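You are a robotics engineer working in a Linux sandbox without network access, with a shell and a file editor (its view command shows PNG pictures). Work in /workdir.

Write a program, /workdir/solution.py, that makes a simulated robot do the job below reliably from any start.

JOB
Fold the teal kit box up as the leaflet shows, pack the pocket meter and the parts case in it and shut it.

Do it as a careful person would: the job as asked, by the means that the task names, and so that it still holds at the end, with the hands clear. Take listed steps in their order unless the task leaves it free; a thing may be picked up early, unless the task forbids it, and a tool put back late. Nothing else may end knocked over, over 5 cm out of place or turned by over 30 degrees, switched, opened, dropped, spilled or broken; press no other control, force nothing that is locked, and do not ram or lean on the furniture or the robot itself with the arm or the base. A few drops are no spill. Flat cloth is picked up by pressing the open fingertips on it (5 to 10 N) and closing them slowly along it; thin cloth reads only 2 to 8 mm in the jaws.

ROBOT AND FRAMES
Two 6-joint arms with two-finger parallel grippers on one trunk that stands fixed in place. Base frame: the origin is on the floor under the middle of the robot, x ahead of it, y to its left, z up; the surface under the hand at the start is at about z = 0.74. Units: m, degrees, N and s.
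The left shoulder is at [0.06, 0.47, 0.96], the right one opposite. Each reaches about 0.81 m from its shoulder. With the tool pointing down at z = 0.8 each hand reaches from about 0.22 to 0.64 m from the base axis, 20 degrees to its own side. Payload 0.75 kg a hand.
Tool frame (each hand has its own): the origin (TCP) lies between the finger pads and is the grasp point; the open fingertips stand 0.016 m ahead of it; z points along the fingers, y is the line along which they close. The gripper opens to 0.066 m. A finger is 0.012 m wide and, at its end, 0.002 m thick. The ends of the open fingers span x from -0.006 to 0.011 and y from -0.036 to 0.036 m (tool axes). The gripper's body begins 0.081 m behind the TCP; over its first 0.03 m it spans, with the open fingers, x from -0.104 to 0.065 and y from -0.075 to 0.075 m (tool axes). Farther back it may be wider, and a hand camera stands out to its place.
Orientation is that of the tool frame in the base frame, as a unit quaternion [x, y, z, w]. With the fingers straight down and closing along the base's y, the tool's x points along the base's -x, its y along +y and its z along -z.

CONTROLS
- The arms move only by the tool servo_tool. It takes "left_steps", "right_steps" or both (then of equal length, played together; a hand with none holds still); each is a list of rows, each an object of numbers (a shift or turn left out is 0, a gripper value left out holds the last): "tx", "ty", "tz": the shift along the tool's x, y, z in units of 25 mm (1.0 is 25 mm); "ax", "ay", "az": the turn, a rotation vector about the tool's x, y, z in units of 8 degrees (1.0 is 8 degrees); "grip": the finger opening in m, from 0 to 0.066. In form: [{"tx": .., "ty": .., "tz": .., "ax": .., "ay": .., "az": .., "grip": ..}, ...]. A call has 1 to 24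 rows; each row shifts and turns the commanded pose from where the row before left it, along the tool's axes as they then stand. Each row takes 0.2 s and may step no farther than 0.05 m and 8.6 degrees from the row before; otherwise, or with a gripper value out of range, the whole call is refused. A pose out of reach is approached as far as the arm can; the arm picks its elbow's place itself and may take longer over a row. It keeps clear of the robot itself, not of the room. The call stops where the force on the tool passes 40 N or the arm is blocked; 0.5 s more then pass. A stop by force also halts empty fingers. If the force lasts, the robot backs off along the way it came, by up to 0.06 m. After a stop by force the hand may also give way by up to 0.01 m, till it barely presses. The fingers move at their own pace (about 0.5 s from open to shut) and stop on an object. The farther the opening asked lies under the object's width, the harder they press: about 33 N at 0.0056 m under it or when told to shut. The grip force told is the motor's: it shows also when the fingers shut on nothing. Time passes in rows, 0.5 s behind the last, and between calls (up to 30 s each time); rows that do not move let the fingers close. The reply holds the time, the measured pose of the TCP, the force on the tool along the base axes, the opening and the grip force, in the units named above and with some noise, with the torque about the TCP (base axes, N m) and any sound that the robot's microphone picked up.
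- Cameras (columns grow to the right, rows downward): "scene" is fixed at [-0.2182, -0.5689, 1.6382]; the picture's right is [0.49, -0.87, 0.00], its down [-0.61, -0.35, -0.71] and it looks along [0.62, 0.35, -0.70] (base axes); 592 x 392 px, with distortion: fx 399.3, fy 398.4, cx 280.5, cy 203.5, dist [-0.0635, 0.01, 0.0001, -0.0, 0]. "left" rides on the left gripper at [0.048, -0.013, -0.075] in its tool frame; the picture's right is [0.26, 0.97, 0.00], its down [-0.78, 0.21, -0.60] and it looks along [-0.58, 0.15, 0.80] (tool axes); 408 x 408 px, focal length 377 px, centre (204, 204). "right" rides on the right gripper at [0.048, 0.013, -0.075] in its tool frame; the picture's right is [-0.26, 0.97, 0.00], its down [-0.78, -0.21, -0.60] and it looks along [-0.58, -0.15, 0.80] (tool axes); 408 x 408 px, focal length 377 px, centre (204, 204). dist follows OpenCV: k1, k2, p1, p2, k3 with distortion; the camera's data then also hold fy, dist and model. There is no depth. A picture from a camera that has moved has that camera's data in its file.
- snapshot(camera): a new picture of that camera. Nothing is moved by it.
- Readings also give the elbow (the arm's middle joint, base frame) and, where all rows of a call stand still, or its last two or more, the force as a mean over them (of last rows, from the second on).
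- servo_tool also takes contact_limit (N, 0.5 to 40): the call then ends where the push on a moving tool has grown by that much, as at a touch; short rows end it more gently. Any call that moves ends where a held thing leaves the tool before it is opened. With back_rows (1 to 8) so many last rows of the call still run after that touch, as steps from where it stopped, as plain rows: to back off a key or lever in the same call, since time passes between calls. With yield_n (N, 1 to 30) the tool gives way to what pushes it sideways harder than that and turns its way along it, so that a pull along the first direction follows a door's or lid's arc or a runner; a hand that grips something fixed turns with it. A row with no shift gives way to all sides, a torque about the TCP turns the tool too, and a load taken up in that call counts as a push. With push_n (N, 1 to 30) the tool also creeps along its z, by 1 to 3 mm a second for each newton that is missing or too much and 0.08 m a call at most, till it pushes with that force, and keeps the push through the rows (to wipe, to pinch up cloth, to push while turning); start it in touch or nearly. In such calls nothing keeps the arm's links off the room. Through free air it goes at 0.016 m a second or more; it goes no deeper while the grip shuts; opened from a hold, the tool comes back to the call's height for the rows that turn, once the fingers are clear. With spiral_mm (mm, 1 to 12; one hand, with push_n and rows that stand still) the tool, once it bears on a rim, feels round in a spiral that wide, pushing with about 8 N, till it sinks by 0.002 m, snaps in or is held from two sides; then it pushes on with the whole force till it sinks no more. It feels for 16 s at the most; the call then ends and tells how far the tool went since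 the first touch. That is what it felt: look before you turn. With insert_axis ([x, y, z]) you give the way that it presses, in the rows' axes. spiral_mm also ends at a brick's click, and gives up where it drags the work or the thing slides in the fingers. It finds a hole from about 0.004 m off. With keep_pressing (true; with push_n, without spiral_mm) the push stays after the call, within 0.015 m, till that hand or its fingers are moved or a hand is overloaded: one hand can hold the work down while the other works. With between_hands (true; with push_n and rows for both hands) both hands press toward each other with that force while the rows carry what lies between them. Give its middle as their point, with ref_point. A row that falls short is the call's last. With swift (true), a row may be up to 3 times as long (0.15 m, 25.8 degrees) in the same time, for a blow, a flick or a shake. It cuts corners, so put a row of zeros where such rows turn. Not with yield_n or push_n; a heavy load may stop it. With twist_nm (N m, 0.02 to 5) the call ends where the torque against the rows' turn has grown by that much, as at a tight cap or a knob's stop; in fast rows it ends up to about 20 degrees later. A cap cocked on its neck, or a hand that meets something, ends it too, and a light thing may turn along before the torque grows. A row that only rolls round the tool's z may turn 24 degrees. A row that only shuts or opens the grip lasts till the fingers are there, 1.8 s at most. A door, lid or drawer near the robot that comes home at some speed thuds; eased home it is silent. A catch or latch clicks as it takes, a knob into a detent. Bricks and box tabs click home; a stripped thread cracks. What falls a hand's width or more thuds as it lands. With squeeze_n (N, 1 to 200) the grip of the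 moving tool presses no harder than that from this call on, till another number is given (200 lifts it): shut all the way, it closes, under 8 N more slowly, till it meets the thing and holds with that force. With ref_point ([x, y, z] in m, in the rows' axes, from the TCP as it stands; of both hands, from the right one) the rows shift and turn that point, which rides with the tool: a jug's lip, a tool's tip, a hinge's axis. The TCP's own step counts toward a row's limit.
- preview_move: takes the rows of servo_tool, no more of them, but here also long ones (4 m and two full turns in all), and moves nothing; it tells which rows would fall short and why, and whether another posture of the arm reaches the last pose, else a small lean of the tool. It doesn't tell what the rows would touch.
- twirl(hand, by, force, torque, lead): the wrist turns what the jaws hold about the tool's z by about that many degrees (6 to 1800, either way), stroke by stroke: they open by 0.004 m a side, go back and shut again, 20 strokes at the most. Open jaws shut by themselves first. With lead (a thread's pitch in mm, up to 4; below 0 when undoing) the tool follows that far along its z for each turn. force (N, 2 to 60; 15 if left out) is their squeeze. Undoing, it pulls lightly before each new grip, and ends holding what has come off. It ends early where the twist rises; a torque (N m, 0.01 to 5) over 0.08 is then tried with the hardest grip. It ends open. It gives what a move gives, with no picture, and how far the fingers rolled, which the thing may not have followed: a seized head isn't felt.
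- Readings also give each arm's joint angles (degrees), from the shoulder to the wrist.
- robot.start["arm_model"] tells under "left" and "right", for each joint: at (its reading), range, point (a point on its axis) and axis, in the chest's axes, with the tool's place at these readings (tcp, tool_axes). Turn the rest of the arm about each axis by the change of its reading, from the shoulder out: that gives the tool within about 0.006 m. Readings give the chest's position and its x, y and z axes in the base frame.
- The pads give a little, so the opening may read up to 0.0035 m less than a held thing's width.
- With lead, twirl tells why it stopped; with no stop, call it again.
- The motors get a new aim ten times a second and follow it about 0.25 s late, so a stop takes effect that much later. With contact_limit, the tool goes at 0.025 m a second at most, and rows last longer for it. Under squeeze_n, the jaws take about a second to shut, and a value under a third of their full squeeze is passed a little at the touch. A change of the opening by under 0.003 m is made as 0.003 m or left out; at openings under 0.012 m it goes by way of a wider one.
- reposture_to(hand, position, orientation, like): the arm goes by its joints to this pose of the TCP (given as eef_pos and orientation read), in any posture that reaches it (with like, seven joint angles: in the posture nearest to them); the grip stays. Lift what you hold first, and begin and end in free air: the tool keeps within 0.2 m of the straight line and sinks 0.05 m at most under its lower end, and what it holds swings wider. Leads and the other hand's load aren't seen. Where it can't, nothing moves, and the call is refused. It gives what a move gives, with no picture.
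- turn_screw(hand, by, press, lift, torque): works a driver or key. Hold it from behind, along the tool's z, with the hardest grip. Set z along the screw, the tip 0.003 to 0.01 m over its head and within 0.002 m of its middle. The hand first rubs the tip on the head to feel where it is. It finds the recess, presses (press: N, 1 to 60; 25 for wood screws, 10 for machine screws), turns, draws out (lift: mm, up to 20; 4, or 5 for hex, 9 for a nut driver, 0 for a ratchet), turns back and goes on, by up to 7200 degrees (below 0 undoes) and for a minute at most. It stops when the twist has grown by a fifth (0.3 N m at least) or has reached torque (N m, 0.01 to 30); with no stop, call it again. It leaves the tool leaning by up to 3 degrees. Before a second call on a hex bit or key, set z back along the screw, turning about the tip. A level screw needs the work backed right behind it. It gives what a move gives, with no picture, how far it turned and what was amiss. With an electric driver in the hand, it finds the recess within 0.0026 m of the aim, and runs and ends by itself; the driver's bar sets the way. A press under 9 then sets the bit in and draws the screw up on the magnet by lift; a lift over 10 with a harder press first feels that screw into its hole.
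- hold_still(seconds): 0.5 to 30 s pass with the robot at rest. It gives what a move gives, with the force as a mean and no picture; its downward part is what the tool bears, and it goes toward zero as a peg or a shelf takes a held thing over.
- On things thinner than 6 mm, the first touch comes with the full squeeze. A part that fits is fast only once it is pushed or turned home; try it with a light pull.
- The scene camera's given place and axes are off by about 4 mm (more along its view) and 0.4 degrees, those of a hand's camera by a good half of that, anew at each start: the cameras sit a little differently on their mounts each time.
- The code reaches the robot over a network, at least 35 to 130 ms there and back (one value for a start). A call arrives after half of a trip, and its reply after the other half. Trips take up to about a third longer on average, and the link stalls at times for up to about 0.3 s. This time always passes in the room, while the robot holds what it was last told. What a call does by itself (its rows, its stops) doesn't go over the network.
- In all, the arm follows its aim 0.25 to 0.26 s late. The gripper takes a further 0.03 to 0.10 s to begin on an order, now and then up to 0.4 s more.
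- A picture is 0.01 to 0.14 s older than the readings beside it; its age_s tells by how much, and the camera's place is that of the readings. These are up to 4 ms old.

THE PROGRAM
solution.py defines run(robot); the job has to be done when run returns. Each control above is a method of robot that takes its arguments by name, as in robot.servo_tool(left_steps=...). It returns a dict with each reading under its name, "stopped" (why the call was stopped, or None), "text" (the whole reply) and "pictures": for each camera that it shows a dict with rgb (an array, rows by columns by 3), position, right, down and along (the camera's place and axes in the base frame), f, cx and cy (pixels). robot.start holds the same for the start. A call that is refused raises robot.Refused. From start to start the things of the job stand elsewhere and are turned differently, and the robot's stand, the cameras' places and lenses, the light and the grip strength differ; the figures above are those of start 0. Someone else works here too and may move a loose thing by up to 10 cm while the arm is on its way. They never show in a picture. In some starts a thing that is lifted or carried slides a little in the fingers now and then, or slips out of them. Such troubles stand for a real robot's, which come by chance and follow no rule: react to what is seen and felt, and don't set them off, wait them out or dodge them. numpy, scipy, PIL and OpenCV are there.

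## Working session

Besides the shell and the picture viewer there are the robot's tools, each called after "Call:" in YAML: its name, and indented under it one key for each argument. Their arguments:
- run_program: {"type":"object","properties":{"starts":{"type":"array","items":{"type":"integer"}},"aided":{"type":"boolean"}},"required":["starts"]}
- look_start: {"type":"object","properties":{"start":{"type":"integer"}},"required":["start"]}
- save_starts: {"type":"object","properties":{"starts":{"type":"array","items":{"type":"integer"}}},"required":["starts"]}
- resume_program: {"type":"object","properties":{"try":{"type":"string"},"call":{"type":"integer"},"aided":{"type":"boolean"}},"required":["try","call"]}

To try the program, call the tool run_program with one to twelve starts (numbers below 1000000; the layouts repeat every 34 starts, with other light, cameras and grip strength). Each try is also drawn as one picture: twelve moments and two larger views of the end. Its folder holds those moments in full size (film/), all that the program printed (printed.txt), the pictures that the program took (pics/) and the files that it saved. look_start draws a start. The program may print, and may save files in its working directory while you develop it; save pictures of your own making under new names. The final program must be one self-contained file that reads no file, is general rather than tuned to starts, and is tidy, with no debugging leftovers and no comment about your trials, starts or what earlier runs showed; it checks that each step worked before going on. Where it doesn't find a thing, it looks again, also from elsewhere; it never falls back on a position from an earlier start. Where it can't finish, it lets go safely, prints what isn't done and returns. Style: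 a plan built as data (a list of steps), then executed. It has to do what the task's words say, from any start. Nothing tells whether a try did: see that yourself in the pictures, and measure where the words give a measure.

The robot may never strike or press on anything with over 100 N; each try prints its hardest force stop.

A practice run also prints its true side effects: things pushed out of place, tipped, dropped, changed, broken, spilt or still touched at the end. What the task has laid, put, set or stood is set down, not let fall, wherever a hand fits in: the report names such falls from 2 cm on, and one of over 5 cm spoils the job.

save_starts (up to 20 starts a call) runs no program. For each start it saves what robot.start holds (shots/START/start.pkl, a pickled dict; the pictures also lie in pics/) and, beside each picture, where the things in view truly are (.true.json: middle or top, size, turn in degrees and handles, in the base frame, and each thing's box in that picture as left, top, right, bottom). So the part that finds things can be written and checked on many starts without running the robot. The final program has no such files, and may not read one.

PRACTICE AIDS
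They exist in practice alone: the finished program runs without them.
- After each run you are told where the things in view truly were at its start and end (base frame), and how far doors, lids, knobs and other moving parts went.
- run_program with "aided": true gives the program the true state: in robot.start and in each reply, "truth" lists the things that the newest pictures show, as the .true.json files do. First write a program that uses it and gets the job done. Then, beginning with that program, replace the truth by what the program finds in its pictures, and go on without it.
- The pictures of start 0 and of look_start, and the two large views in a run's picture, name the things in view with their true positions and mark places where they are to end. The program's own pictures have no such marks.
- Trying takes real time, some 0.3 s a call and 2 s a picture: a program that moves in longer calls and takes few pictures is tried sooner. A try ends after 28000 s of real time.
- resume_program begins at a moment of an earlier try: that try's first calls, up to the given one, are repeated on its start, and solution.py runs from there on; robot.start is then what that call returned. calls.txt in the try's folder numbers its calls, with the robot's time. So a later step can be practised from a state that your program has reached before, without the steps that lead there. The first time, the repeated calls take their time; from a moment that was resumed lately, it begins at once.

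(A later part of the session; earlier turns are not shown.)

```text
truly, parts that move: teal kit box right back ear turns from 90 (shut) to 0 (open) degrees: 0 at the start, -28.8 to 152.3 on the way, 89.4 at the end; teal kit box right lid wing turns from 90 (shut) to 0 (open) degrees: 0 at the start, 0 to 147.1 on the way, 87.9 at the end; teal kit box back wall turns from 90 (shut) to 0 (open) degrees: -0 at the start, -1.2 to 90.5 on the way, 87.3 at the end; teal kit box right side turns from 90 (shut) to 0 (open) degrees: 0 at the start, -0.1 to 147 on the way, 89.8 at the end; teal kit box lid turns from 90 (shut) to 0 (open) degrees: 0 at the start, -12.6 to 92 on the way, 91.4 at the end; teal kit box inner wall turns from 90 (shut) to 0 (open) degrees: 0 at the start, -0.1 to 109.2 on the way, 91.4 at the end; teal kit box wall top turns from 90 (shut) to 0 (open) degrees: -0 at the start, -0.4 to 97 on the way, 87.8 at the end; teal kit box lid flap turns from 90 (shut) to 0 (open) degrees: 0 at the start, -16.2 to 137.9 on the way, 88 at the end

start 1032: the program ran to its end; ended at 1107 s after 393 calls; force stops 0; side effects: none; picture: runs/084_start1032/film.png
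truly, at the start (base frame, m): teal kit box middle [0.454, 0.021, 0.741], turned -170.0 degrees; pocket meter middle [0.393, 0.313, 0.748], turned 97.0 degrees; teal kit box inside top [0.454, 0.019, 0.743], turned -170.0 degrees; parts case middle [0.502, -0.398, 0.748], turned -163.0 degrees; teal kit box front wall middle [0.434, 0.131, 0.741], turned to -0.0 degrees (shut 90.0, open 0.0); teal kit box wall top middle [0.429, 0.158, 0.741], turned to -0.0 degrees (shut 90.0, open 0.0); teal kit box right lid wing middle [0.394, -0.214, 0.741], turned to 0.0 degrees (shut 90.0, open 0.0); teal kit box inner wall middle [0.424, 0.185, 0.741], turned to 0.0 degrees (shut 90.0, open 0.0); teal kit box right back ear middle [0.365, -0.108, 0.741], turned to 0.0 degrees (shut 90.0, open 0.0); teal kit box right front ear middle [0.325, 0.112, 0.741], turned to -0.0 degrees (shut 90.0, open 0.0); teal kit box lid middle [0.493, -0.193, 0.741], turned to 0.0 degrees (shut 90.0, open 0.0); teal kit box back wall middle [0.474, -0.088, 0.741], turned to -0.0 degrees (shut 90.0, open 0.0); teal kit box right side middle [0.345, 0.001, 0.741], turned to 0.0 degrees (shut 90.0, open 0.0); teal kit box left front ear middle [0.543, 0.151, 0.741], turned to -0.0 degrees (shut 90.0, open 0.0); teal kit box lid flap middle [0.511, -0.293, 0.741], turned to 0.0 degrees (shut 90.0, open 0.0); teal kit box left side middle [0.563, 0.041, 0.741], turned to 0.0 degrees (shut 90.0, open 0.0)
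truly, at the end (base frame, m): teal kit box middle [0.374, 0.037, 0.741], turned -180.0 degrees; pocket meter middle [0.371, 0.068, 0.751], turned -90.0 degrees; teal kit box inside top [0.374, 0.035, 0.743], turned -180.0 degrees; parts case middle [0.375, -0.004, 0.751], turned 90.0 degrees; teal kit box wall top middle [0.374, 0.121, 0.791], turned to 88.1 degrees (shut 90.0, open 0.0); teal kit box front wall middle [0.374, 0.124, 0.766], turned to 89.4 degrees (shut 90.0, open 0.0); teal kit box lid flap middle [0.374, 0.112, 0.773], turned to 87.8 degrees (shut 90.0, open 0.0); blue thumb nut middle [0.35, 0.56, 0.747], turned -90.0 degrees; white bearing cap middle [0.439, 0.567, 0.762], turned -90.0 degrees; teal kit box back wall middle [0.375, -0.051, 0.766], turned to 87.3 degrees (shut 90.0, open 0.0); teal kit box right back ear middle [0.315, -0.047, 0.766], turned to 89.4 degrees (shut 90.0, open 0.0); white bearing post middle [0.511, 0.567, 0.773], turned -90.0 degrees; teal kit box lid middle [0.374, 0.03, 0.792], turned to 91.7 degrees (shut 90.0, open 0.0); teal kit box right lid wing middle [0.292, 0.033, 0.773], turned to 89.2 degrees (shut 90.0, open 0.0); teal kit box right side middle [0.288, 0.037, 0.766], turned to 89.5 degrees (shut 90.0, open 0.0); green brush holder middle [0.434, 0.623, 0.777], turned -90.0 degrees
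truly, parts that move: teal kit box front wall turns from 90 (shut) to 0 (open) degrees: -0 at the start, -1.5 to 90.6 on the way, 89.4 at the end; teal kit box wall top turns from 90 (shut) to 0 (open) degrees: -0 at the start, -0.3 to 98.2 on the way, 88.1 at the end; teal kit box right lid wing turns from 90 (shut) to 0 (open) degrees: 0 at the start, 0 to 149.8 on the way, 89.2 at the end; teal kit box inner wall turns from 90 (shut) to 0 (open) degrees: 0 at the start, 0 to 109.2 on the way, 91.1 at the end; teal kit box right back ear turns from 90 (shut) to 0 (open) degrees: 0 at the start, -27.2 to 152.7 on the way, 89.4 at the end; teal kit box right front ear turns from 90 (shut) to 0 (open) degrees: -0 at the start, -27.2 to 152.6 on the way, 89.6 at the end; teal kit box lid turns from 90 (shut) to 0 (open) degrees: 0 at the start, -0.2 to 92.3 on the way, 91.7 at the end; teal kit box back wall turns from 90 (shut) to 0 (open) degrees: -0 at the start, -1.1 to 90.5 on the way, 87.3 at the end

start 1021: the program ran to its end; ended at 1236 s after 457 calls; force stops 0; side effects: none; picture: runs/084_start1021/film.png
truly, at the start (base frame, m): teal kit box middle [0.402, -0.082, 0.742], turned -161.0 degrees; pocket meter middle [0.477, 0.291, 0.748], turned -125.0 degrees; teal kit box inside top [0.403, -0.084, 0.743], turned -161.0 degrees; parts case middle [0.403, -0.377, 0.751], turned -113.0 degrees; teal kit box inner wall middle [0.348, 0.075, 0.741], turned to 0.0 degrees (shut 90.0, open 0.0); teal kit box wall top middle [0.357, 0.049, 0.741], turned to 0.0 degrees (shut 90.0, open 0.0); teal kit box left front ear middle [0.471, 0.06, 0.742], turned to -0.0 degrees (shut 90.0, open 0.0); teal kit box front wall middle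 [0.366, 0.023, 0.742], turned to 0.0 degrees (shut 90.0, open 0.0); teal kit box left side middle [0.507, -0.046, 0.742], turned to -0.0 degrees (shut 90.0, open 0.0); teal kit box right front ear middle [0.261, -0.012, 0.741], turned to 0.0 degrees (shut 90.0, open 0.0); teal kit box right side middle [0.297, -0.118, 0.741], turned to 0.0 degrees (shut 90.0, open 0.0); teal kit box right back ear middle [0.334, -0.223, 0.741], turned to 0.0 degrees (shut 90.0, open 0.0); teal kit box right lid wing middle [0.379, -0.324, 0.741], turned to -0.0 degrees (shut 90.0, open 0.0); teal kit box back wall middle [0.439, -0.187, 0.741], turned to -0.0 degrees (shut 90.0, open 0.0); teal kit box lid middle [0.473, -0.287, 0.741], turned to 0.0 degrees (shut 90.0, open 0.0); teal kit box left back ear middle [0.543, -0.151, 0.742], turned to 0.0 degrees (shut 90.0, open 0.0)
truly, at the end (base frame, m): teal kit box middle [0.364, 0.033, 0.741], turned 179.0 degrees; pocket meter middle [0.363, 0.064, 0.751], turned 89.0 degrees; teal kit box inside top [0.364, 0.031, 0.743], turned 179.0 degrees; parts case middle [0.364, -0.007, 0.751], turned -91.0 degrees; orange pulley middle [0.401, 0.475, 0.762], turned 180.0 degrees; pulley rest middle [0.4, 0.475, 0.745], turned -90.0 degrees; teal kit box wall top middle [0.365, 0.116, 0.791], turned to 89.1 degrees (shut 90.0, open 0.0); teal kit box front wall middle [0.365, 0.12, 0.766], turned to 89.4 degrees (shut 90.0, open 0.0); teal kit box inner wall middle [0.365, 0.112, 0.766], turned to 90.1 degrees (shut 90.0, open 0.0); blue thumb nut middle [0.35, 0.56, 0.747], turned -90.0 degrees; white bearing cap middle [0.439, 0.567, 0.762], turned -90.0 degrees; teal kit box back wall middle [0.362, -0.054, 0.766], turned to 90.4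 degrees (shut 90.0, open 0.0); teal kit box right back ear middle [0.303, -0.049, 0.766], turned to 89.9 degrees (shut 90.0, open 0.0); teal kit box lid middle [0.364, 0.028, 0.787], turned to 91.9 degrees (shut 90.0, open 0.0); white bearing post middle [0.511, 0.567, 0.773], turned -90.0 degrees; teal kit box left back ear middle [0.421, -0.052, 0.766], turned to 89.9 degrees (shut 90.0, open 0.0)
truly, parts that move: teal kit box inner wall turns from 90 (shut) to 0 (open) degrees: 0 at the start, -1.5 to 109.5 on the way, 90.1 at the end; teal kit box wall top turns from 90 (shut) to 0 (open) degrees: 0 at the start, -0.3 to 98.1 on the way, 89.1 at the end; teal kit box left front ear turns from 90 (shut) to 0 (open) degrees: -0 at the start, -27.9 to 150.8 on the way, 89.6 at the end; teal kit box front wall turns from 90 (shut) to 0 (open) degrees: 0 at the start, -1.3 to 90.6 on the way, 89.4 at the end; teal kit box left side turns from 90 (shut) to 0 (open) degrees: -0 at the start, -0 to 146.4 on the way, 89.4 at the end; teal kit box right front ear turns from 90 (shut) to 0 (open) degrees: 0 at the start, -27.9 to 152.1 on the way, 89.6 at the end; teal kit box right side turns from 90 (shut) to 0 (open) degrees: 0 at the start, 0 to 146.7 on the way, 89.4 at the end; teal kit box right back ear turns from 90 (shut) to 0 (open) degrees: 0 at the start, -27.9 to 152.3 on the way, 89.9 at the end

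start 1023: the program ran to its end; ended at 1184 s after 425 calls; force stops 0; side effects: none; picture: runs/084_start1023/film.png
truly, at the start (base frame, m): teal kit box middle [0.354, 0.155, 0.741], turned -168.0 degrees; pocket meter middle [0.407, 0.42, 0.748], turned 84.0 degrees; teal kit box inside top [0.354, 0.153, 0.743], turned -168.0 degrees; teal kit box right back ear middle [0.268, 0.024, 0.741], turned to 0.0 degrees (shut 90.0, open 0.0); teal kit box right lid wing middle [0.3, -0.082, 0.741], turned to 0.0 degrees (shut 90.0, open 0.0); teal kit box back wall middle [0.376, 0.046, 0.741], turned to -0.0 degrees (shut 90.0, open 0.0); teal kit box lid middle [0.398, -0.058, 0.741], turned to 0.0 degrees (shut 90.0, open 0.0); teal kit box right side middle [0.245, 0.132, 0.741], turned to 0.0 degrees (shut 90.0, open 0.0); teal kit box left front ear middle [0.44, 0.287, 0.741], turned to -0.0 degrees (shut 90.0, open 0.0); teal kit box inner wall middle [0.32, 0.318, 0.741], turned to 0.0 degrees (shut 90.0, open 0.0); teal kit box wall top middle [0.325, 0.291, 0.741], turned to -0.0 degrees (shut 90.0, open 0.0); teal kit box left back ear middle [0.485, 0.069, 0.741], turned to 0.0 degrees (shut 90.0, open 0.0); teal kit box front wall middle [0.331, 0.264, 0.741], turned to -0.0 degrees (shut 90.0, open 0.0); teal kit box lid flap middle [0.418, -0.158, 0.741], turned to 0.0 degrees (shut 90.0, open 0.0); teal kit box left lid wing middle [0.497, -0.041, 0.741], turned to 0.0 degrees (shut 90.0, open 0.0); teal kit box left side middle [0.463, 0.177, 0.741], turned to 0.0 degrees (shut 90.0, open 0.0)
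truly, at the end (base frame, m): teal kit box middle [0.372, 0.04, 0.741], turned -179.0 degrees; pocket meter middle [0.371, 0.071, 0.751], turned -89.0 degrees; teal kit box inside top [0.372, 0.038, 0.743], turned -179.0 degrees; parts case middle [0.377, 0.0, 0.751], turned 91.0 degrees; teal kit box wall top middle [0.371, 0.124, 0.791], turned to 88.7 degrees (shut 90.0, open 0.0); teal kit box front wall middle [0.371, 0.127, 0.766], turned to 89.4 degrees (shut 90.0, open 0.0); teal kit box lid flap middle [0.372, 0.115, 0.772], turned to 87.5 degrees (shut 90.0, open 0.0); teal kit box back wall middle [0.373, -0.048, 0.766], turned to 87.4 degrees (shut 90.0, open 0.0); teal kit box right back ear middle [0.314, -0.044, 0.766], turned to 89.6 degrees (shut 90.0, open 0.0); teal kit box lid middle [0.372, 0.033, 0.791], turned to 92.0 degrees (shut 90.0, open 0.0); teal kit box right lid wing middle [0.29, 0.035, 0.772], turned to 88.3 degrees (shut 90.0, open 0.0); teal kit box right side middle [0.286, 0.039, 0.766], turned to 89.6 degrees (shut 90.0, open 0.0); teal kit box left back ear middle [0.432, -0.043, 0.766], turned to 89.5 degrees (shut 90.0, open 0.0); teal kit box left lid wing middle [0.455, 0.037, 0.772], turned to 89.4 degrees (shut 90.0, open 0.0); teal kit box left side middle [0.459, 0.041, 0.766], turned to 89.5 degrees (shut 90.0, open 0.0)
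truly, parts that move: teal kit box right back ear turns from 90 (shut) to 0 (open) degrees: 0 at the start, -21.9 to 153.3 on the way, 89.6 at the end; teal kit box right lid wing turns from 90 (shut) to 0 (open) degrees: 0 at the start, 0 to 148 on the way, 88.3 at the end; teal kit box back wall turns from 90 (shut) to 0 (open) degrees: -0 at the start, -1.3 to 90.5 on the way, 87.4 at the end; teal kit box lid turns from 90 (shut) to 0 (open) degrees: 0 at the start, -2.7 to 92.4 on the way, 92 at the end; teal kit box right side turns from 90 (shut) to 0 (open) degrees: 0 at the start, 0 to 144 on the way, 89.6 at the end; teal kit box left front ear turns from 90 (shut) to 0 (open) degrees: -0 at the start, -27.6 to 151.1 on the way, 89.6 at the end; teal kit box inner wall turns from 90 (shut) to 0 (open) degrees: 0 at the start, -1.3 to 109.7 on the way, 90.5 at the end; teal kit box wall top turns from 90 (shut) to 0 (open) degrees: -0 at the start, -1.6 to 97.9 on the way, 88.7 at the end

start 1025: the program ran to its end; ended at 1208 s after 418 calls; force stops 0; side effects: none; picture: runs/084_start1025/film.png
truly, at the start (base frame, m): teal kit box middle [0.342, -0.006, 0.741], turned 163.0 degrees; pocket meter middle [0.462, 0.326, 0.748], turned 92.0 degrees; teal kit box inside top [0.342, -0.008, 0.743], turned 163.0 degrees; parts case middle [0.431, -0.354, 0.748], turned 90.0 degrees; teal kit box right front ear middle [0.27, 0.135, 0.741], turned to -0.0 degrees (shut 90.0, open 0.0); teal kit box wall top middle [0.384, 0.127, 0.741], turned to -0.0 degrees (shut 90.0, open 0.0); teal kit box inner wall middle [0.392, 0.153, 0.741], turned to -0.0 degrees (shut 90.0, open 0.0); teal kit box front wall middle [0.375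, 0.1, 0.741], turned to -0.0 degrees (shut 90.0, open 0.0); teal kit box left back ear middle [0.415, -0.145, 0.741], turned to 0.0 degrees (shut 90.0, open 0.0); teal kit box left lid wing middle [0.373, -0.247, 0.741], turned to 0.0 degrees (shut 90.0, open 0.0); teal kit box back wall middle [0.309, -0.112, 0.741], turned to -0.0 degrees (shut 90.0, open 0.0); teal kit box lid middle [0.277, -0.213, 0.741], turned to 0.0 degrees (shut 90.0, open 0.0); teal kit box right side middle [0.236, 0.027, 0.741], turned to 0.0 degrees (shut 90.0, open 0.0); teal kit box left side middle [0.448, -0.039, 0.741], turned to 0.0 degrees (shut 90.0, open 0.0); teal kit box left front ear middle [0.482, 0.068, 0.741], turned to -0.0 degrees (shut 90.0, open 0.0); teal kit box lid flap middle [0.247, -0.31, 0.741], turned to 0.0 degrees (shut 90.0, open 0.0)
truly, at the end (base frame, m): teal kit box middle [0.373, 0.033, 0.741], turned 179.0 degrees; pocket meter middle [0.375, 0.065, 0.751], turned 89.0 degrees; teal kit box inside top [0.373, 0.031, 0.743], turned 179.0 degrees; parts case middle [0.374, -0.004, 0.751], turned 88.0 degrees; teal kit box wall top middle [0.374, 0.117, 0.791], turned to 89.9 degrees (shut 90.0, open 0.0); teal kit box front wall middle [0.374, 0.12, 0.766], turned to 89.4 degrees (shut 90.0, open 0.0); teal kit box lid flap middle [0.374, 0.108, 0.774], turned to 88.1 degrees (shut 90.0, open 0.0); teal kit box back wall middle [0.371, -0.055, 0.766], turned to 87.3 degrees (shut 90.0, open 0.0); teal kit box right back ear middle [0.313, -0.049, 0.766], turned to 89.4 degrees (shut 90.0, open 0.0); teal kit box lid middle [0.372, 0.026, 0.792], turned to 91.4 degrees (shut 90.0, open 0.0); teal kit box right lid wing middle [0.29, 0.031, 0.773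], turned to 88.4 degrees (shut 90.0, open 0.0); teal kit box right side middle [0.286, 0.034, 0.766], turned to 90.3 degrees (shut 90.0, open 0.0); teal kit box left back ear middle [0.431, -0.051, 0.766], turned to 89.4 degrees (shut 90.0, open 0.0); teal kit box left side middle [0.459, 0.032, 0.766], turned to 89.4 degrees (shut 90.0, open 0.0); box leaflet middle [0.696, -0.112, 0.873], turned -105.0 degrees
truly, parts that move: teal kit box right front ear turns from 90 (shut) to 0 (open) degrees: -0 at the start, -45.4 to 151.7 on the way, 89.6 at the end; teal kit box wall top turns from 90 (shut) to 0 (open) degrees: -0 at the start, -0.1 to 97.8 on the way, 89.9 at the end; teal kit box inner wall turns from 90 (shut) to 0 (open) degrees: -0 at the start, -0.1 to 109.2 on the way, 89.3 at the end; teal kit box front wall turns from 90 (shut) to 0 (open) degrees: -0 at the start, -1.8 to 90.5 on the way, 89.4 at the end; teal kit box left back ear turns from 90 (shut) to 0 (open) degrees: 0 at the start, -27.8 to 148.9 on the way, 89.4 at the end; teal kit box left lid wing turns from 90 (shut) to 0 (open) degrees: 0 at the start, 0 to 148.9 on the way, 88.7 at the end; teal kit box back wall turns from 90 (shut) to 0 (open) degrees: -0 at the start, -1 to 90.5 on the way, 87.3 at the end; teal kit box lid turns from 90 (shut) to 0 (open) degrees: 0 at the start, -10.1 to 92 on the way, 91.4 at the end

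start 1027: the program ran to its end; ended at 1163 s after 405 calls; force stops 0; side effects: none; picture: runs/084_start1027/film.png
truly, at the start (base frame, m): teal kit box middle [0.389, 0.043, 0.741], turned -160.0 degrees; pocket meter middle [0.345, 0.347, 0.748], turned 38.0 degrees; teal kit box inside top [0.39, 0.042, 0.743], turned -160.0 degrees; parts case middle [0.527, -0.348, 0.748], turned 2.0 degrees; teal kit box right back ear middle [0.323, -0.098, 0.741], turned to 0.0 degrees (shut 90.0, open 0.0); teal kit box right lid wing middle [0.37, -0.198, 0.741], turned to 0.0 degrees (shut 90.0, open 0.0); teal kit box back wall middle [0.427, -0.061, 0.741], turned to -0.0 degrees (shut 90.0, open 0.0); teal kit box lid middle [0.464, -0.161, 0.741], turned to 0.0 degrees (shut 90.0, open 0.0); teal kit box right side middle [0.285, 0.006, 0.741], turned to 0.0 degrees (shut 90.0, open 0.0); teal kit box right front ear middle [0.247, 0.111, 0.741], turned to -0.0 degrees (shut 90.0, open 0.0); teal kit box front wall middle [0.351, 0.148, 0.741], turned to -0.0 degrees (shut 90.0, open 0.0); teal kit box wall top middle [0.342, 0.174, 0.741], turned to -0.0 degrees (shut 90.0, open 0.0); teal kit box inner wall middle [0.333, 0.2, 0.741], turned to 0.0 degrees (shut 90.0, open 0.0); teal kit box lid flap middle [0.498, -0.256, 0.741], turned to 0.0 degrees (shut 90.0, open 0.0); teal kit box left lid wing middle [0.56, -0.129, 0.741], turned to 0.0 degrees (shut 90.0, open 0.0); teal kit box left back ear middle [0.532, -0.023, 0.741], turned to 0.0 degrees (shut 90.0, open 0.0)
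truly, at the end (base frame, m): teal kit box middle [0.368, 0.036, 0.741], turned 177.0 degrees; pocket meter middle [0.37, 0.066, 0.751], turned -93.0 degrees; teal kit box inside top [0.368, 0.034, 0.743], turned 177.0 degrees; parts case middle [0.367, -0.006, 0.751], turned -93.0 degrees; teal kit box wall top middle [0.372, 0.119, 0.791], turned to 89.9 degrees (shut 90.0, open 0.0); teal kit box front wall middle [0.372, 0.122, 0.766], turned to 89.4 degrees (shut 90.0, open 0.0); orange pulley middle [0.401, 0.525, 0.762], turned 180.0 degrees; teal kit box lid flap middle [0.372, 0.111, 0.773], turned to 87.8 degrees (shut 90.0, open 0.0); pulley rest middle [0.4, 0.525, 0.745], turned -90.0 degrees; teal kit box back wall middle [0.363, -0.052, 0.766], turned to 87.3 degrees (shut 90.0, open 0.0); teal kit box lid middle [0.367, 0.028, 0.792], turned to 91.6 degrees (shut 90.0, open 0.0); teal kit box right back ear middle [0.304, -0.045, 0.766], turned to 89.4 degrees (shut 90.0, open 0.0); teal kit box right side middle [0.281, 0.04, 0.766], turned to 89.5 degrees (shut 90.0, open 0.0); teal kit box left back ear middle [0.422, -0.051, 0.766], turned to 89.4 degrees (shut 90.0, open 0.0); teal kit box left side middle [0.454, 0.031, 0.766], turned to 89.5 degrees (shut 90.0, open 0.0)
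truly, parts that move: teal kit box right back ear turns from 90 (shut) to 0 (open) degrees: 0 at the start, -28.2 to 151.8 on the way, 89.4 at the end; teal kit box right lid wing turns from 90 (shut) to 0 (open) degrees: 0 at the start, 0 to 149.4 on the way, 88.9 at the end; teal kit box back wall turns from 90 (shut) to 0 (open) degrees: -0 at the start, -0.8 to 90.5 on the way, 87.3 at the end; teal kit box lid turns from 90 (shut) to 0 (open) degrees: 0 at the start, -0.2 to 92.3 on the way, 91.6 at the end; teal kit box right side turns from 90 (shut) to 0 (open) degrees: 0 at the start, 0 to 146.8 on the way, 89.5 at the end; teal kit box right front ear turns from 90 (shut) to 0 (open) degrees: -0 at the start, -28.2 to 152 on the way, 89.6 at the end; teal kit box front wall turns from 90 (shut) to 0 (open) degrees: -0 at the start, -0.9 to 90.6 on the way, 89.4 at the end; teal kit box wall top turns from 90 (shut) to 0 (open) degrees: -0 at the start, -0.4 to 98.2 on the way, 89.9 at the end

start 1029: the program ran to its end; ended at 1170 s after 421 calls; force stops 0; side effects: none; picture: runs/084_start1029/film.png
truly, at the start (base frame, m): teal kit box middle [0.324, 0.048, 0.741], turned 153.0 degrees; pocket meter middle [0.481, 0.353, 0.748], turned 127.0 degrees; teal kit box inside top [0.323, 0.047, 0.743], turned 153.0 degrees; parts case middle [0.442, -0.279, 0.748], turned 36.0 degrees; teal kit box left back ear middle [0.372, -0.101, 0.741], turned to 0.0 degrees (shut 90.0, open 0.0); teal kit box back wall middle [0.273, -0.05, 0.741], turned to -0.0 degrees (shut 90.0, open 0.0); teal kit box inner wall middle [0.401, 0.196, 0.741], turned to -0.0 degrees (shut 90.0, open 0.0); teal kit box left lid wing middle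 [0.312, -0.194, 0.741], turned to 0.0 degrees (shut 90.0, open 0.0); teal kit box wall top middle [0.388, 0.172, 0.741], turned to -0.0 degrees (shut 90.0, open 0.0); teal kit box lid middle [0.224, -0.145, 0.741], turned to 0.0 degrees (shut 90.0, open 0.0); teal kit box left side middle [0.423, -0.003, 0.741], turned to -0.0 degrees (shut 90.0, open 0.0); teal kit box front wall middle [0.375, 0.147, 0.741], turned to -0.0 degrees (shut 90.0, open 0.0); teal kit box right front ear middle [0.277, 0.199, 0.741], turned to -0.0 degrees (shut 90.0, open 0.0); teal kit box right back ear middle [0.175, 0.001, 0.741], turned to 0.0 degrees (shut 90.0, open 0.0); teal kit box right lid wing middle [0.133, -0.101, 0.741], turned to 0.0 degrees (shut 90.0, open 0.0); teal kit box left front ear middle [0.474, 0.097, 0.741], turned to -0.0 degrees (shut 90.0, open 0.0)
truly, at the end (base frame, m): teal kit box middle [0.367, 0.037, 0.741], turned 179.0 degrees; pocket meter middle [0.369, 0.067, 0.751], turned -91.0 degrees; teal kit box inside top [0.367, 0.035, 0.743], turned 179.0 degrees; parts case middle [0.366, -0.004, 0.751], turned 89.0 degrees; teal kit box wall top middle [0.369, 0.12, 0.791], turned to 86.7 degrees (shut 90.0, open 0.0); orange pulley middle [0.351, 0.525, 0.762], turned 180.0 degrees; teal kit box front wall middle [0.369, 0.124, 0.766], turned to 89.4 degrees (shut 90.0, open 0.0); teal kit box inner wall middle [0.369, 0.117, 0.767], turned to 92.4 degrees (shut 90.0, open 0.0); pulley rest middle [0.35, 0.525, 0.745], turned -90.0 degrees; teal kit box back wall middle [0.366, -0.051, 0.766], turned to 87.3 degrees (shut 90.0, open 0.0); teal kit box lid middle [0.367, 0.03, 0.792], turned to 91.6 degrees (shut 90.0, open 0.0); teal kit box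 right back ear middle [0.306, -0.046, 0.766], turned to 89.4 degrees (shut 90.0, open 0.0); teal kit box right lid wing middle [0.285, 0.035, 0.773], turned to 88.9 degrees (shut 90.0, open 0.0); teal kit box right side middle [0.28, 0.038, 0.766], turned to 89.5 degrees (shut 90.0, open 0.0); white bearing cap middle [0.389, 0.617, 0.762], turned -90.0 degrees; blue thumb nut middle [0.3, 0.61, 0.747], turned -90.0 degrees
truly, parts that move: teal kit box left back ear turns from 90 (shut) to 0 (open) degrees: 0 at the start, -27.9 to 149.1 on the way, 89.4 at the end; teal kit box back wall turns from 90 (shut) to 0 (open) degrees: -0 at the start, -1.1 to 90.5 on the way, 87.3 at the end; teal kit box inner wall turns from 90 (shut) to 0 (open) degrees: -0 at the start, -0.1 to 109.5 on the way, 92.4 at the end; teal kit box left lid wing turns from 90 (shut) to 0 (open) degrees: 0 at the start, 0 to 148.4 on the way, 88.5 at the end; teal kit box wall top turns from 90 (shut) to 0 (open) degrees: -0 at the start, -0.2 to 98.2 on the way, 86.7 at the end; teal kit box lid turns from 90 (shut) to 0 (open) degrees: 0 at the start, -5.5 to 92.1 on the way, 91.6 at the end; teal kit box left side turns from 90 (shut) to 0 (open) degrees: -0 at the start, -0 to 146.7 on the way, 89.5 at the end; teal kit box front wall turns from 90 (shut) to 0 (open) degrees: -0 at the start, -3.3 to 90.6 on the way, 89.4 at the end

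start 1031: the program ran to its end; ended at 1195 s after 420 calls; force stops 0; side effects: none; picture: runs/084_start1031/film.png
truly, at the start (base frame, m): teal kit box middle [0.493, -0.027, 0.741], turned 176.0 degrees; pocket meter middle [0.468, 0.383, 0.748], turned 124.0 degrees; teal kit box inside top [0.493, -0.028, 0.743], turned 176.0 degrees; parts case middle [0.47, -0.376, 0.751], turned 154.0 degrees; teal kit box right lid wing middle [0.377, -0.24, 0.742], turned to 0.0 degrees (shut 90.0, open 0.0); teal kit box right back ear middle [0.374, -0.13, 0.741], turned to 0.0 degrees (shut 90.0, open 0.0); teal kit box lid middle [0.478, -0.244, 0.742], turned to 0.0 degrees (shut 90.0, open 0.0); teal kit box back wall middle [0.485, -0.138, 0.741], turned to -0.0 degrees (shut 90.0, open 0.0); teal kit box lid flap middle [0.471, -0.345, 0.741], turned to -0.0 degrees (shut 90.0, open 0.0); teal kit box right front ear middle [0.39, 0.093, 0.741], turned to 0.0 degrees (shut 90.0, open 0.0); teal kit box right side middle [0.382, -0.019, 0.741], turned to -0.0 degrees (shut 90.0, open 0.0); teal kit box left lid wing middle [0.578, -0.254, 0.742], turned to 0.0 degrees (shut 90.0, open 0.0); teal kit box left back ear middle [0.596, -0.145, 0.741], turned to 0.0 degrees (shut 90.0, open 0.0); teal kit box front wall middle [0.5, 0.084, 0.741], turned to 0.0 degrees (shut 90.0, open 0.0); teal kit box wall top middle [0.502, 0.112, 0.741], turned to 0.0 degrees (shut 90.0, open 0.0); teal kit box inner wall middle [0.504, 0.139, 0.741], turned to 0.0 degrees (shut 90.0, open 0.0)
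truly, at the end (base frame, m): teal kit box middle [0.373, 0.033, 0.741], turned -179.0 degrees; pocket meter middle [0.369, 0.063, 0.751], turned -89.0 degrees; teal kit box inside top [0.373, 0.031, 0.743], turned -179.0 degrees; parts case middle [0.378, -0.009, 0.751], turned -88.0 degrees; teal kit box wall top middle [0.371, 0.116, 0.791], turned to 88.8 degrees (shut 90.0, open 0.0); orange pulley middle [0.401, 0.525, 0.762], turned 180.0 degrees; teal kit box front wall middle [0.371, 0.12, 0.766], turned to 89.4 degrees (shut 90.0, open 0.0); pulley rest middle [0.4, 0.525, 0.745], turned -90.0 degrees; teal kit box back wall middle [0.374, -0.055, 0.766], turned to 87.3 degrees (shut 90.0, open 0.0); teal kit box right back ear middle [0.315, -0.052, 0.766], turned to 89.4 degrees (shut 90.0, open 0.0); teal kit box lid middle [0.373, 0.025, 0.792], turned to 91.5 degrees (shut 90.0, open 0.0); teal kit box left back ear middle [0.433, -0.05, 0.766], turned to 89.4 degrees (shut 90.0, open 0.0); teal kit box right side middle [0.286, 0.031, 0.766], turned to 89.5 degrees (shut 90.0, open 0.0); teal kit box left side middle [0.459, 0.034, 0.766], turned to 89.5 degrees (shut 90.0, open 0.0)
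truly, parts that move: teal kit box right lid wing turns from 90 (shut) to 0 (open) degrees: 0 at the start, 0 to 148.8 on the way, 88.6 at the end; teal kit box right back ear turns from 90 (shut) to 0 (open) degrees: 0 at the start, -23.9 to 152.4 on the way, 89.4 at the end; teal kit box lid turns from 90 (shut) to 0 (open) degrees: 0 at the start, -3.3 to 92 on the way, 91.5 at the end; teal kit box back wall turns from 90 (shut) to 0 (open) degrees: -0 at the start, -0.9 to 90.5 on the way, 87.3 at the end; teal kit box lid flap turns from 90 (shut) to 0 (open) degrees: -0 at the start, -18.1 to 136.9 on the way, 88 at the end; teal kit box right front ear turns from 90 (shut) to 0 (open) degrees: 0 at the start, -23.9 to 151.8 on the way, 89.6 at the end; teal kit box right side turns from 90 (shut) to 0 (open) degrees: -0 at the start, -0 to 144.7 on the way, 89.5 at the end; teal kit box left lid wing turns from 90 (shut) to 0 (open) degrees: 0 at the start, 0 to 149.2 on the way, 88.9 at the end

start 1033: the program ran to its end; ended at 1130 s after 397 calls; force stops 0; side effects: none; picture: runs/084_start1033/film.png
truly, at the start (base frame, m): teal kit box middle [0.476, 0.069, 0.741], turned 176.0 degrees; pocket meter middle [0.58, 0.393, 0.748], turned -68.0 degrees; teal kit box inside top [0.476, 0.067, 0.743], turned 176.0 degrees; parts case middle [0.472, -0.355, 0.748], turned -158.0 degrees; teal kit box right front ear middle [0.374, 0.189, 0.741], turned to -0.0 degrees (shut 90.0, open 0.0); teal kit box right back ear middle [0.357, -0.033, 0.741], turned to 0.0 degrees (shut 90.0, open 0.0); teal kit box right lid wing middle [0.358, -0.143, 0.741], turned to 0.0 degrees (shut 90.0, open 0.0); teal kit box right side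 middle [0.365, 0.077, 0.741], turned to 0.0 degrees (shut 90.0, open 0.0); teal kit box front wall middle [0.485, 0.18, 0.741], turned to -0.0 degrees (shut 90.0, open 0.0); teal kit box wall top middle [0.487, 0.207, 0.741], turned to -0.0 degrees (shut 90.0, open 0.0); teal kit box inner wall middle [0.489, 0.235, 0.741], turned to 0.0 degrees (shut 90.0, open 0.0); teal kit box back wall middle [0.467, -0.042, 0.741], turned to -0.0 degrees (shut 90.0, open 0.0); teal kit box lid middle [0.459, -0.148, 0.741], turned to 0.0 degrees (shut 90.0, open 0.0); teal kit box lid flap middle [0.451, -0.249, 0.741], turned to 0.0 degrees (shut 90.0, open 0.0); teal kit box left front ear middle [0.595, 0.172, 0.741], turned to -0.0 degrees (shut 90.0, open 0.0); teal kit box left lid wing middle [0.56, -0.159, 0.741], turned to 0.0 degrees (shut 90.0, open 0.0)
truly, at the end (base frame, m): teal kit box middle [0.369, 0.042, 0.741], turned 178.0 degrees; pocket meter middle [0.368, 0.072, 0.751], turned -92.0 degrees; teal kit box inside top [0.369, 0.04, 0.743], turned 178.0 degrees; parts case middle [0.365, 0.005, 0.751], turned -92.0 degrees; teal kit box wall top middle [0.371, 0.125, 0.791], turned to 89.1 degrees (shut 90.0, open 0.0); teal kit box front wall middle [0.371, 0.129, 0.766], turned to 89.4 degrees (shut 90.0, open 0.0); teal kit box back wall middle [0.367, -0.045, 0.766], turned to 90.4 degrees (shut 90.0, open 0.0); teal kit box lid middle [0.369, 0.037, 0.787], turned to 91.9 degrees (shut 90.0, open 0.0); teal kit box right back ear middle [0.308, -0.04, 0.766], turned to 90.0 degrees (shut 90.0, open 0.0); teal kit box right side middle [0.282, 0.044, 0.766], turned to 89.6 degrees (shut 90.0, open 0.0); teal kit box right lid wing middle [0.286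, 0.042, 0.768], turned to 87.9 degrees (shut 90.0, open 0.0); teal kit box left back ear middle [0.426, -0.043, 0.766], turned to 89.9 degrees (shut 90.0, open 0.0); teal kit box left side middle [0.456, 0.04, 0.766], turned to 89.5 degrees (shut 90.0, open 0.0)
truly, parts that move: teal kit box right front ear turns from 90 (shut) to 0 (open) degrees: -0 at the start, -34.5 to 151.8 on the way, 89.6 at the end; teal kit box right back ear turns from 90 (shut) to 0 (open) degrees: 0 at the start, -34.5 to 151.1 on the way, 90 at the end; teal kit box right lid wing turns from 90 (shut) to 0 (open) degrees: 0 at the start, 0 to 146.9 on the way, 87.9 at the end; teal kit box right side turns from 90 (shut) to 0 (open) degrees: 0 at the start, 0 to 148.2 on the way, 89.6 at the end; teal kit box front wall turns from 90 (shut) to 0 (open) degrees: -0 at the start, -1.3 to 90.5 on the way, 89.4 at the end; teal kit box wall top turns from 90 (shut) to 0 (open) degrees: -0 at the start, -0.2 to 97.7 on the way, 89.1 at the end; teal kit box inner wall turns from 90 (shut) to 0 (open) degrees: 0 at the start, -0.1 to 109.3 on the way, 90.1 at the end; teal kit box back wall turns from 90 (shut) to 0 (open) degrees: -0 at the start, -1.3 to 90.5 on the way, 90.4 at the end

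start 1042: the program ran to its end; ended at 1193 s after 427 calls; force stops 0; side effects: none; picture: runs/084_start1042/film.png
truly, at the start (base frame, m): teal kit box middle [0.378, -0.025, 0.741], turned 174.0 degrees; pocket meter middle [0.336, 0.341, 0.748], turned 86.0 degrees; teal kit box inside top [0.378, -0.027, 0.743], turned 174.0 degrees; parts case middle [0.464, -0.384, 0.748], turned 91.0 degrees; teal kit box front wall middle [0.39, 0.086, 0.741], turned to -0.0 degrees (shut 90.0, open 0.0); teal kit box wall top middle [0.393, 0.113, 0.741], turned to -0.0 degrees (shut 90.0, open 0.0); teal kit box right front ear middle [0.28, 0.099, 0.741], turned to -0.0 degrees (shut 90.0, open 0.0); teal kit box inner wall middle [0.396, 0.141, 0.741], turned to -0.0 degrees (shut 90.0, open 0.0); teal kit box right side middle [0.267, -0.013, 0.741], turned to 0.0 degrees (shut 90.0, open 0.0); teal kit box back wall middle [0.365, -0.135, 0.741], turned to -0.0 degrees (shut 90.0, open 0.0); teal kit box right back ear middle [0.255, -0.123, 0.741], turned to 0.0 degrees (shut 90.0, open 0.0); teal kit box left front ear middle [0.501, 0.075, 0.741], turned to -0.0 degrees (shut 90.0, open 0.0); teal kit box lid middle [0.354, -0.241, 0.741], turned to 0.0 degrees (shut 90.0, open 0.0); teal kit box right lid wing middle [0.253, -0.233, 0.741], turned to 0.0 degrees (shut 90.0, open 0.0); teal kit box left back ear middle [0.476, -0.147, 0.741], turned to 0.0 degrees (shut 90.0, open 0.0); teal kit box left side middle [0.488, -0.037, 0.741], turned to 0.0 degrees (shut 90.0, open 0.0)
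truly, at the end (base frame, m): teal kit box middle [0.372, 0.04, 0.741], turned -179.0 degrees; pocket meter middle [0.37, 0.07, 0.751], turned -89.0 degrees; teal kit box inside top [0.372, 0.039, 0.743], turned -179.0 degrees; parts case middle [0.372, 0.002, 0.751], turned -90.0 degrees; teal kit box wall top middle [0.371, 0.124, 0.791], turned to 88.3 degrees (shut 90.0, open 0.0); teal kit box front wall middle [0.371, 0.127, 0.766], turned to 89.4 degrees (shut 90.0, open 0.0); orange pulley middle [0.401, 0.525, 0.762], turned 180.0 degrees; pulley rest middle [0.4, 0.525, 0.745], turned -90.0 degrees; teal kit box lid middle [0.372, 0.036, 0.787], turned to 92.0 degrees (shut 90.0, open 0.0); teal kit box right back ear middle [0.314, -0.044, 0.766], turned to 89.8 degrees (shut 90.0, open 0.0); teal kit box back wall middle [0.373, -0.046, 0.766], turned to 90.3 degrees (shut 90.0, open 0.0); teal kit box right side middle [0.285, 0.039, 0.766], turned to 89.4 degrees (shut 90.0, open 0.0); teal kit box left back ear middle [0.432, -0.042, 0.766], turned to 89.9 degrees (shut 90.0, open 0.0); teal kit box left side middle [0.459, 0.042, 0.766], turned to 89.7 degrees (shut 90.0, open 0.0)
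truly, parts that move: teal kit box front wall turns from 90 (shut) to 0 (open) degrees: -0 at the start, -1 to 90.6 on the way, 89.4 at the end; teal kit box wall top turns from 90 (shut) to 0 (open) degrees: -0 at the start, -0.2 to 97.9 on the way, 88.3 at the end; teal kit box right front ear turns from 90 (shut) to 0 (open) degrees: -0 at the start, -25.3 to 152.7 on the way, 89.6 at the end; teal kit box inner wall turns from 90 (shut) to 0 (open) degrees: -0 at the start, -1.5 to 108.9 on the way, 90.9 at the end; teal kit box right side turns from 90 (shut) to 0 (open) degrees: 0 at the start, 0 to 145.2 on the way, 89.4 at the end; teal kit box back wall turns from 90 (shut) to 0 (open) degrees: -0 at the start, -0.8 to 90.5 on the way, 90.3 at the end; teal kit box right back ear turns from 90 (shut) to 0 (open) degrees: 0 at the start, -25.2 to 151 on the way, 89.8 at the end; teal kit box left front ear turns from 90 (shut) to 0 (open) degrees: -0 at the start, -27.9 to 151.4 on the way, 89.6 at the end
```

```bash
cd /workdir && cp -r src /tmp/src_084 && ./s 084 2>&1 | cut -c1-260 | head -120
```

```text
== 084_start1021
  acts 5:2 11:2 18:2 21:2
  [19] >> #314 heard: click, click
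  [28] !! The box is folded, packed and shut.
  [28] end #457 1236s real 1451s cpu 88s
== 084_start1023
  acts 18:2 21:2
  [19] >> #270 stopped in row 15 (left hand): the held thing left the tool; the commanded pose is now the measured one
  [19] >> #278 heard: click, click
  [28] !! The box is folded, packed and shut.
  [28] end #425 1184s real 1411s cpu 88s
== 084_start1025
  acts 9:2
  [19] >> #269 stopped in row 24 (left hand): the held thing left the tool; the commanded pose is now the measured one
  [19] >> #270 stopped in row 4 (left hand): the held thing left the tool; the commanded pose is now the measured one
  [19] >> #281 heard: click, click
  [28] !! The box is folded, packed and shut.
  [28] end #418 1208s real 1428s cpu 82s
== 084_start1027
  acts 18:2 21:3
  [19] >> #254 heard: click, click
  [28] !! The box is folded, packed and shut.
  [28] end #405 1163s real 1356s cpu 87s
== 084_start1029
  acts 21:2
  [19] >> #278 heard: click, click
  [28] !! The box is folded, packed and shut.
  [28] end #421 1170s real 1407s cpu 91s
== 084_start1030
  acts 18:2 21:2
  [19] >> #252 heard: click, click
  [28] !! The box is folded, packed and shut.
  [28] end #395 1172s real 1394s cpu 83s
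== 084_start1031
  acts 5:2 21:2
  [19] >> #277 heard: click, click
  [28] !! The box is folded, packed and shut.
  [28] end #420 1195s real 1413s cpu 85s
== 084_start1032
  acts 21:2
  [19] >> #250 heard: click, click
  [28] !! The box is folded, packed and shut.
  [28] end #393 1107s real 1267s cpu 81s
== 084_start1033
  acts 21:2
  [19] >> #247 stopped in row 24 (left hand): the held thing left the tool; the commanded pose is now the measured one
  [19] >> #252 heard: click, click
  [28] !! The box is folded, packed and shut.
  [28] end #397 1130s real 1310s cpu 88s
== 084_start1038
  acts 5:2 11:2 21:2
  [19] >> #266 stopped in row 2 (left hand): the held thing left the tool; the commanded pose is now the measured one
  [19] >> #271 heard: click, click
  [28] !! The box is folded, packed and shut.
  [28] end #415 1183s real 1372s cpu 83s
== 084_start1039
  acts 8:4 21:2
  [19] >> #281 stopped in row 24 (left hand): the held thing left the tool; the commanded pose is now the measured one
  [19] >> #286 heard: click, click
  [28] !! The box is folded, packed and shut.
  [28] end #431 1197s real 1413s cpu 89s
== 084_start1042
  acts 18:2 21:2
  [19] >> #272 stopped in row 5 (left hand): the held thing left the tool; the commanded pose is now the measured one
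  [19] >> #282 heard: click, click
  [28] !! The box is folded, packed and shut.
  [28] end #427 1193s real 1440s cpu 83s
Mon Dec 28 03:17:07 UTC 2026
```

```bash
cd /workdir && python3 dev/an12.py 084 2>&1 | tail -30; python3 dev/an11.py 084 2>&1 | tail -30
```

```text
084_start1021 pul 0.475 | y 0.037 edge seen 31.9 true 29.7 z 8.5 floor 0.3 | seen 11.6+ 1.2 end 46.0 true lidz 30.0 under z  6.8
084_start1023 pul 0.575 | y 0.037 edge seen 30.4 true 27.8 z 8.5 floor -0.1 | seen 10.2+ 6.0 end 54.1 true lidz 32.0 under z 14.7
084_start1025 pul 0.525 | y 0.035 edge seen 23.1 true 19.3 z 8.5 floor 1.3 | seen 13.3+ 0.6 end 50.5 true lidz 33.0 under z 11.2
084_start1027 pul 0.525 | y 0.040 edge seen 34.5 true 33.3 z 8.5 floor -0.4 | seen  7.3+15.4 end 69.3 true lidz 39.0 under z 29.9
084_start1029 pul 0.525 | y 0.041 edge seen 34.9 true 30.5 z 8.5 floor 1.6 | seen 12.4+ 1.3 end 49.4 true lidz 31.0 under z 10.1
084_start1030 pul 0.625 | y 0.035 edge seen 40.0 true 36.4 z 8.5 floor 1.2 | seen 11.5+ 2.3 end 48.7 true lidz 30.0 under z  9.4
084_start1031 pul 0.525 | y 0.034 edge seen 34.7 true 33.4 z 8.5 floor -0.1 | seen 10.5+ 4.0 end 49.6 true lidz 30.0 under z 10.2
084_start1032 pul 0.475 | y 0.037 edge seen 35.7 true 33.7 z 8.5 floor -1.1 | seen  7.9+12.3 end 63.1 true lidz 36.0 under z 23.5
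084_start1033 pul nan | y 0.039 edge seen 38.4 true 36.1 z 8.5 floor 0.5 | seen 12.7+ 1.2 end 50.0 true lidz 32.0 under z 10.7
084_start1038 pul 0.575 | y 0.036 edge seen 33.4 true 29.8 z 8.5 floor 2.0 | seen 10.9+ 3.0 end 48.6 true lidz 30.0 under z  9.3
084_start1039 pul 0.575 | y 0.032 edge seen 33.8 true 32.6 z 8.5 floor -0.3 | seen 12.8+-0.2 end 46.7 true lidz 31.0 under z  7.4
084_start1042 pul 0.525 | y 0.043 edge seen 36.4 true 34.8 z 8.5 floor 0.9 | seen 10.6+ 3.4 end 48.7 true lidz 31.0 under z  9.4
near 15 from flat 12
              top   rest before  floor   rise   xerr     dw     wb   Fout     Fz    Fz0   xend   zend     wc
good    12  33.92  11.50   0.00   2.76   0.31   0.55   1.43  51.70   9.08   3.08  18.08   2.36  -1.46  52.04
        sd   2.40   1.32   0.00   1.60   0.16   0.35   0.18   0.24   1.85   1.55   3.77   1.20   1.90   0.35
  from raised 3 good 3
far 14 from flat 12
              top   rest before  floor   rise   xerr     dw     wb   Fout     Fz    Fz0   xend   zend     wc
part     1   3.00   3.00   0.00   3.50   1.00  -0.80   2.90  51.40   7.00  -3.00  12.00 -20.90  -2.40  49.40
        sd   0.00   0.00   0.00   0.00   0.00   0.00   0.00   0.00   0.00   0.00   0.00   0.00   0.00   0.00
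good    11  40.09  15.91   0.00   3.09   1.66  -0.47   2.87  51.71  15.36  -2.55  12.45  -4.65   4.03  51.12
        sd   9.94   2.39   0.00   0.47   0.91   0.57   0.43   0.35  10.31   0.66   1.92   5.47   2.07   0.50
  from raised 2 good 2
front 17 from flat 13
              top   rest before  floor   rise   xerr     dw     wb   Fout     Fz    Fz0   xend   zend     wc
slip<2   1   0.00   0.00   0.00   3.40   0.50   0.50   0.50  51.20   7.00   6.00  25.00  -6.90   0.50  49.80
        sd   0.00   0.00   0.00   0.00   0.00   0.00   0.00   0.00   0.00   0.00   0.00   0.00   0.00   0.00
part     5   8.40   4.00   0.00   3.06   0.54  -0.20   0.82  51.36   9.00   2.40  22.00  -6.88   1.62  49.94
        sd  10.82   2.10   0.00   0.37   0.24   0.69   0.17   0.20   0.89   1.50   2.10   2.36   0.90   0.17
good     7  32.43   9.71   0.00   3.37   0.46  -0.17   1.16  51.51   8.29   3.57  19.71  -3.37   0.73  50.41
        sd   1.68   0.70   0.00   0.17   0.17   0.61   0.40   0.26   2.12   2.06   3.84   0.79   0.76   0.08
  from raised 4 good 4
```

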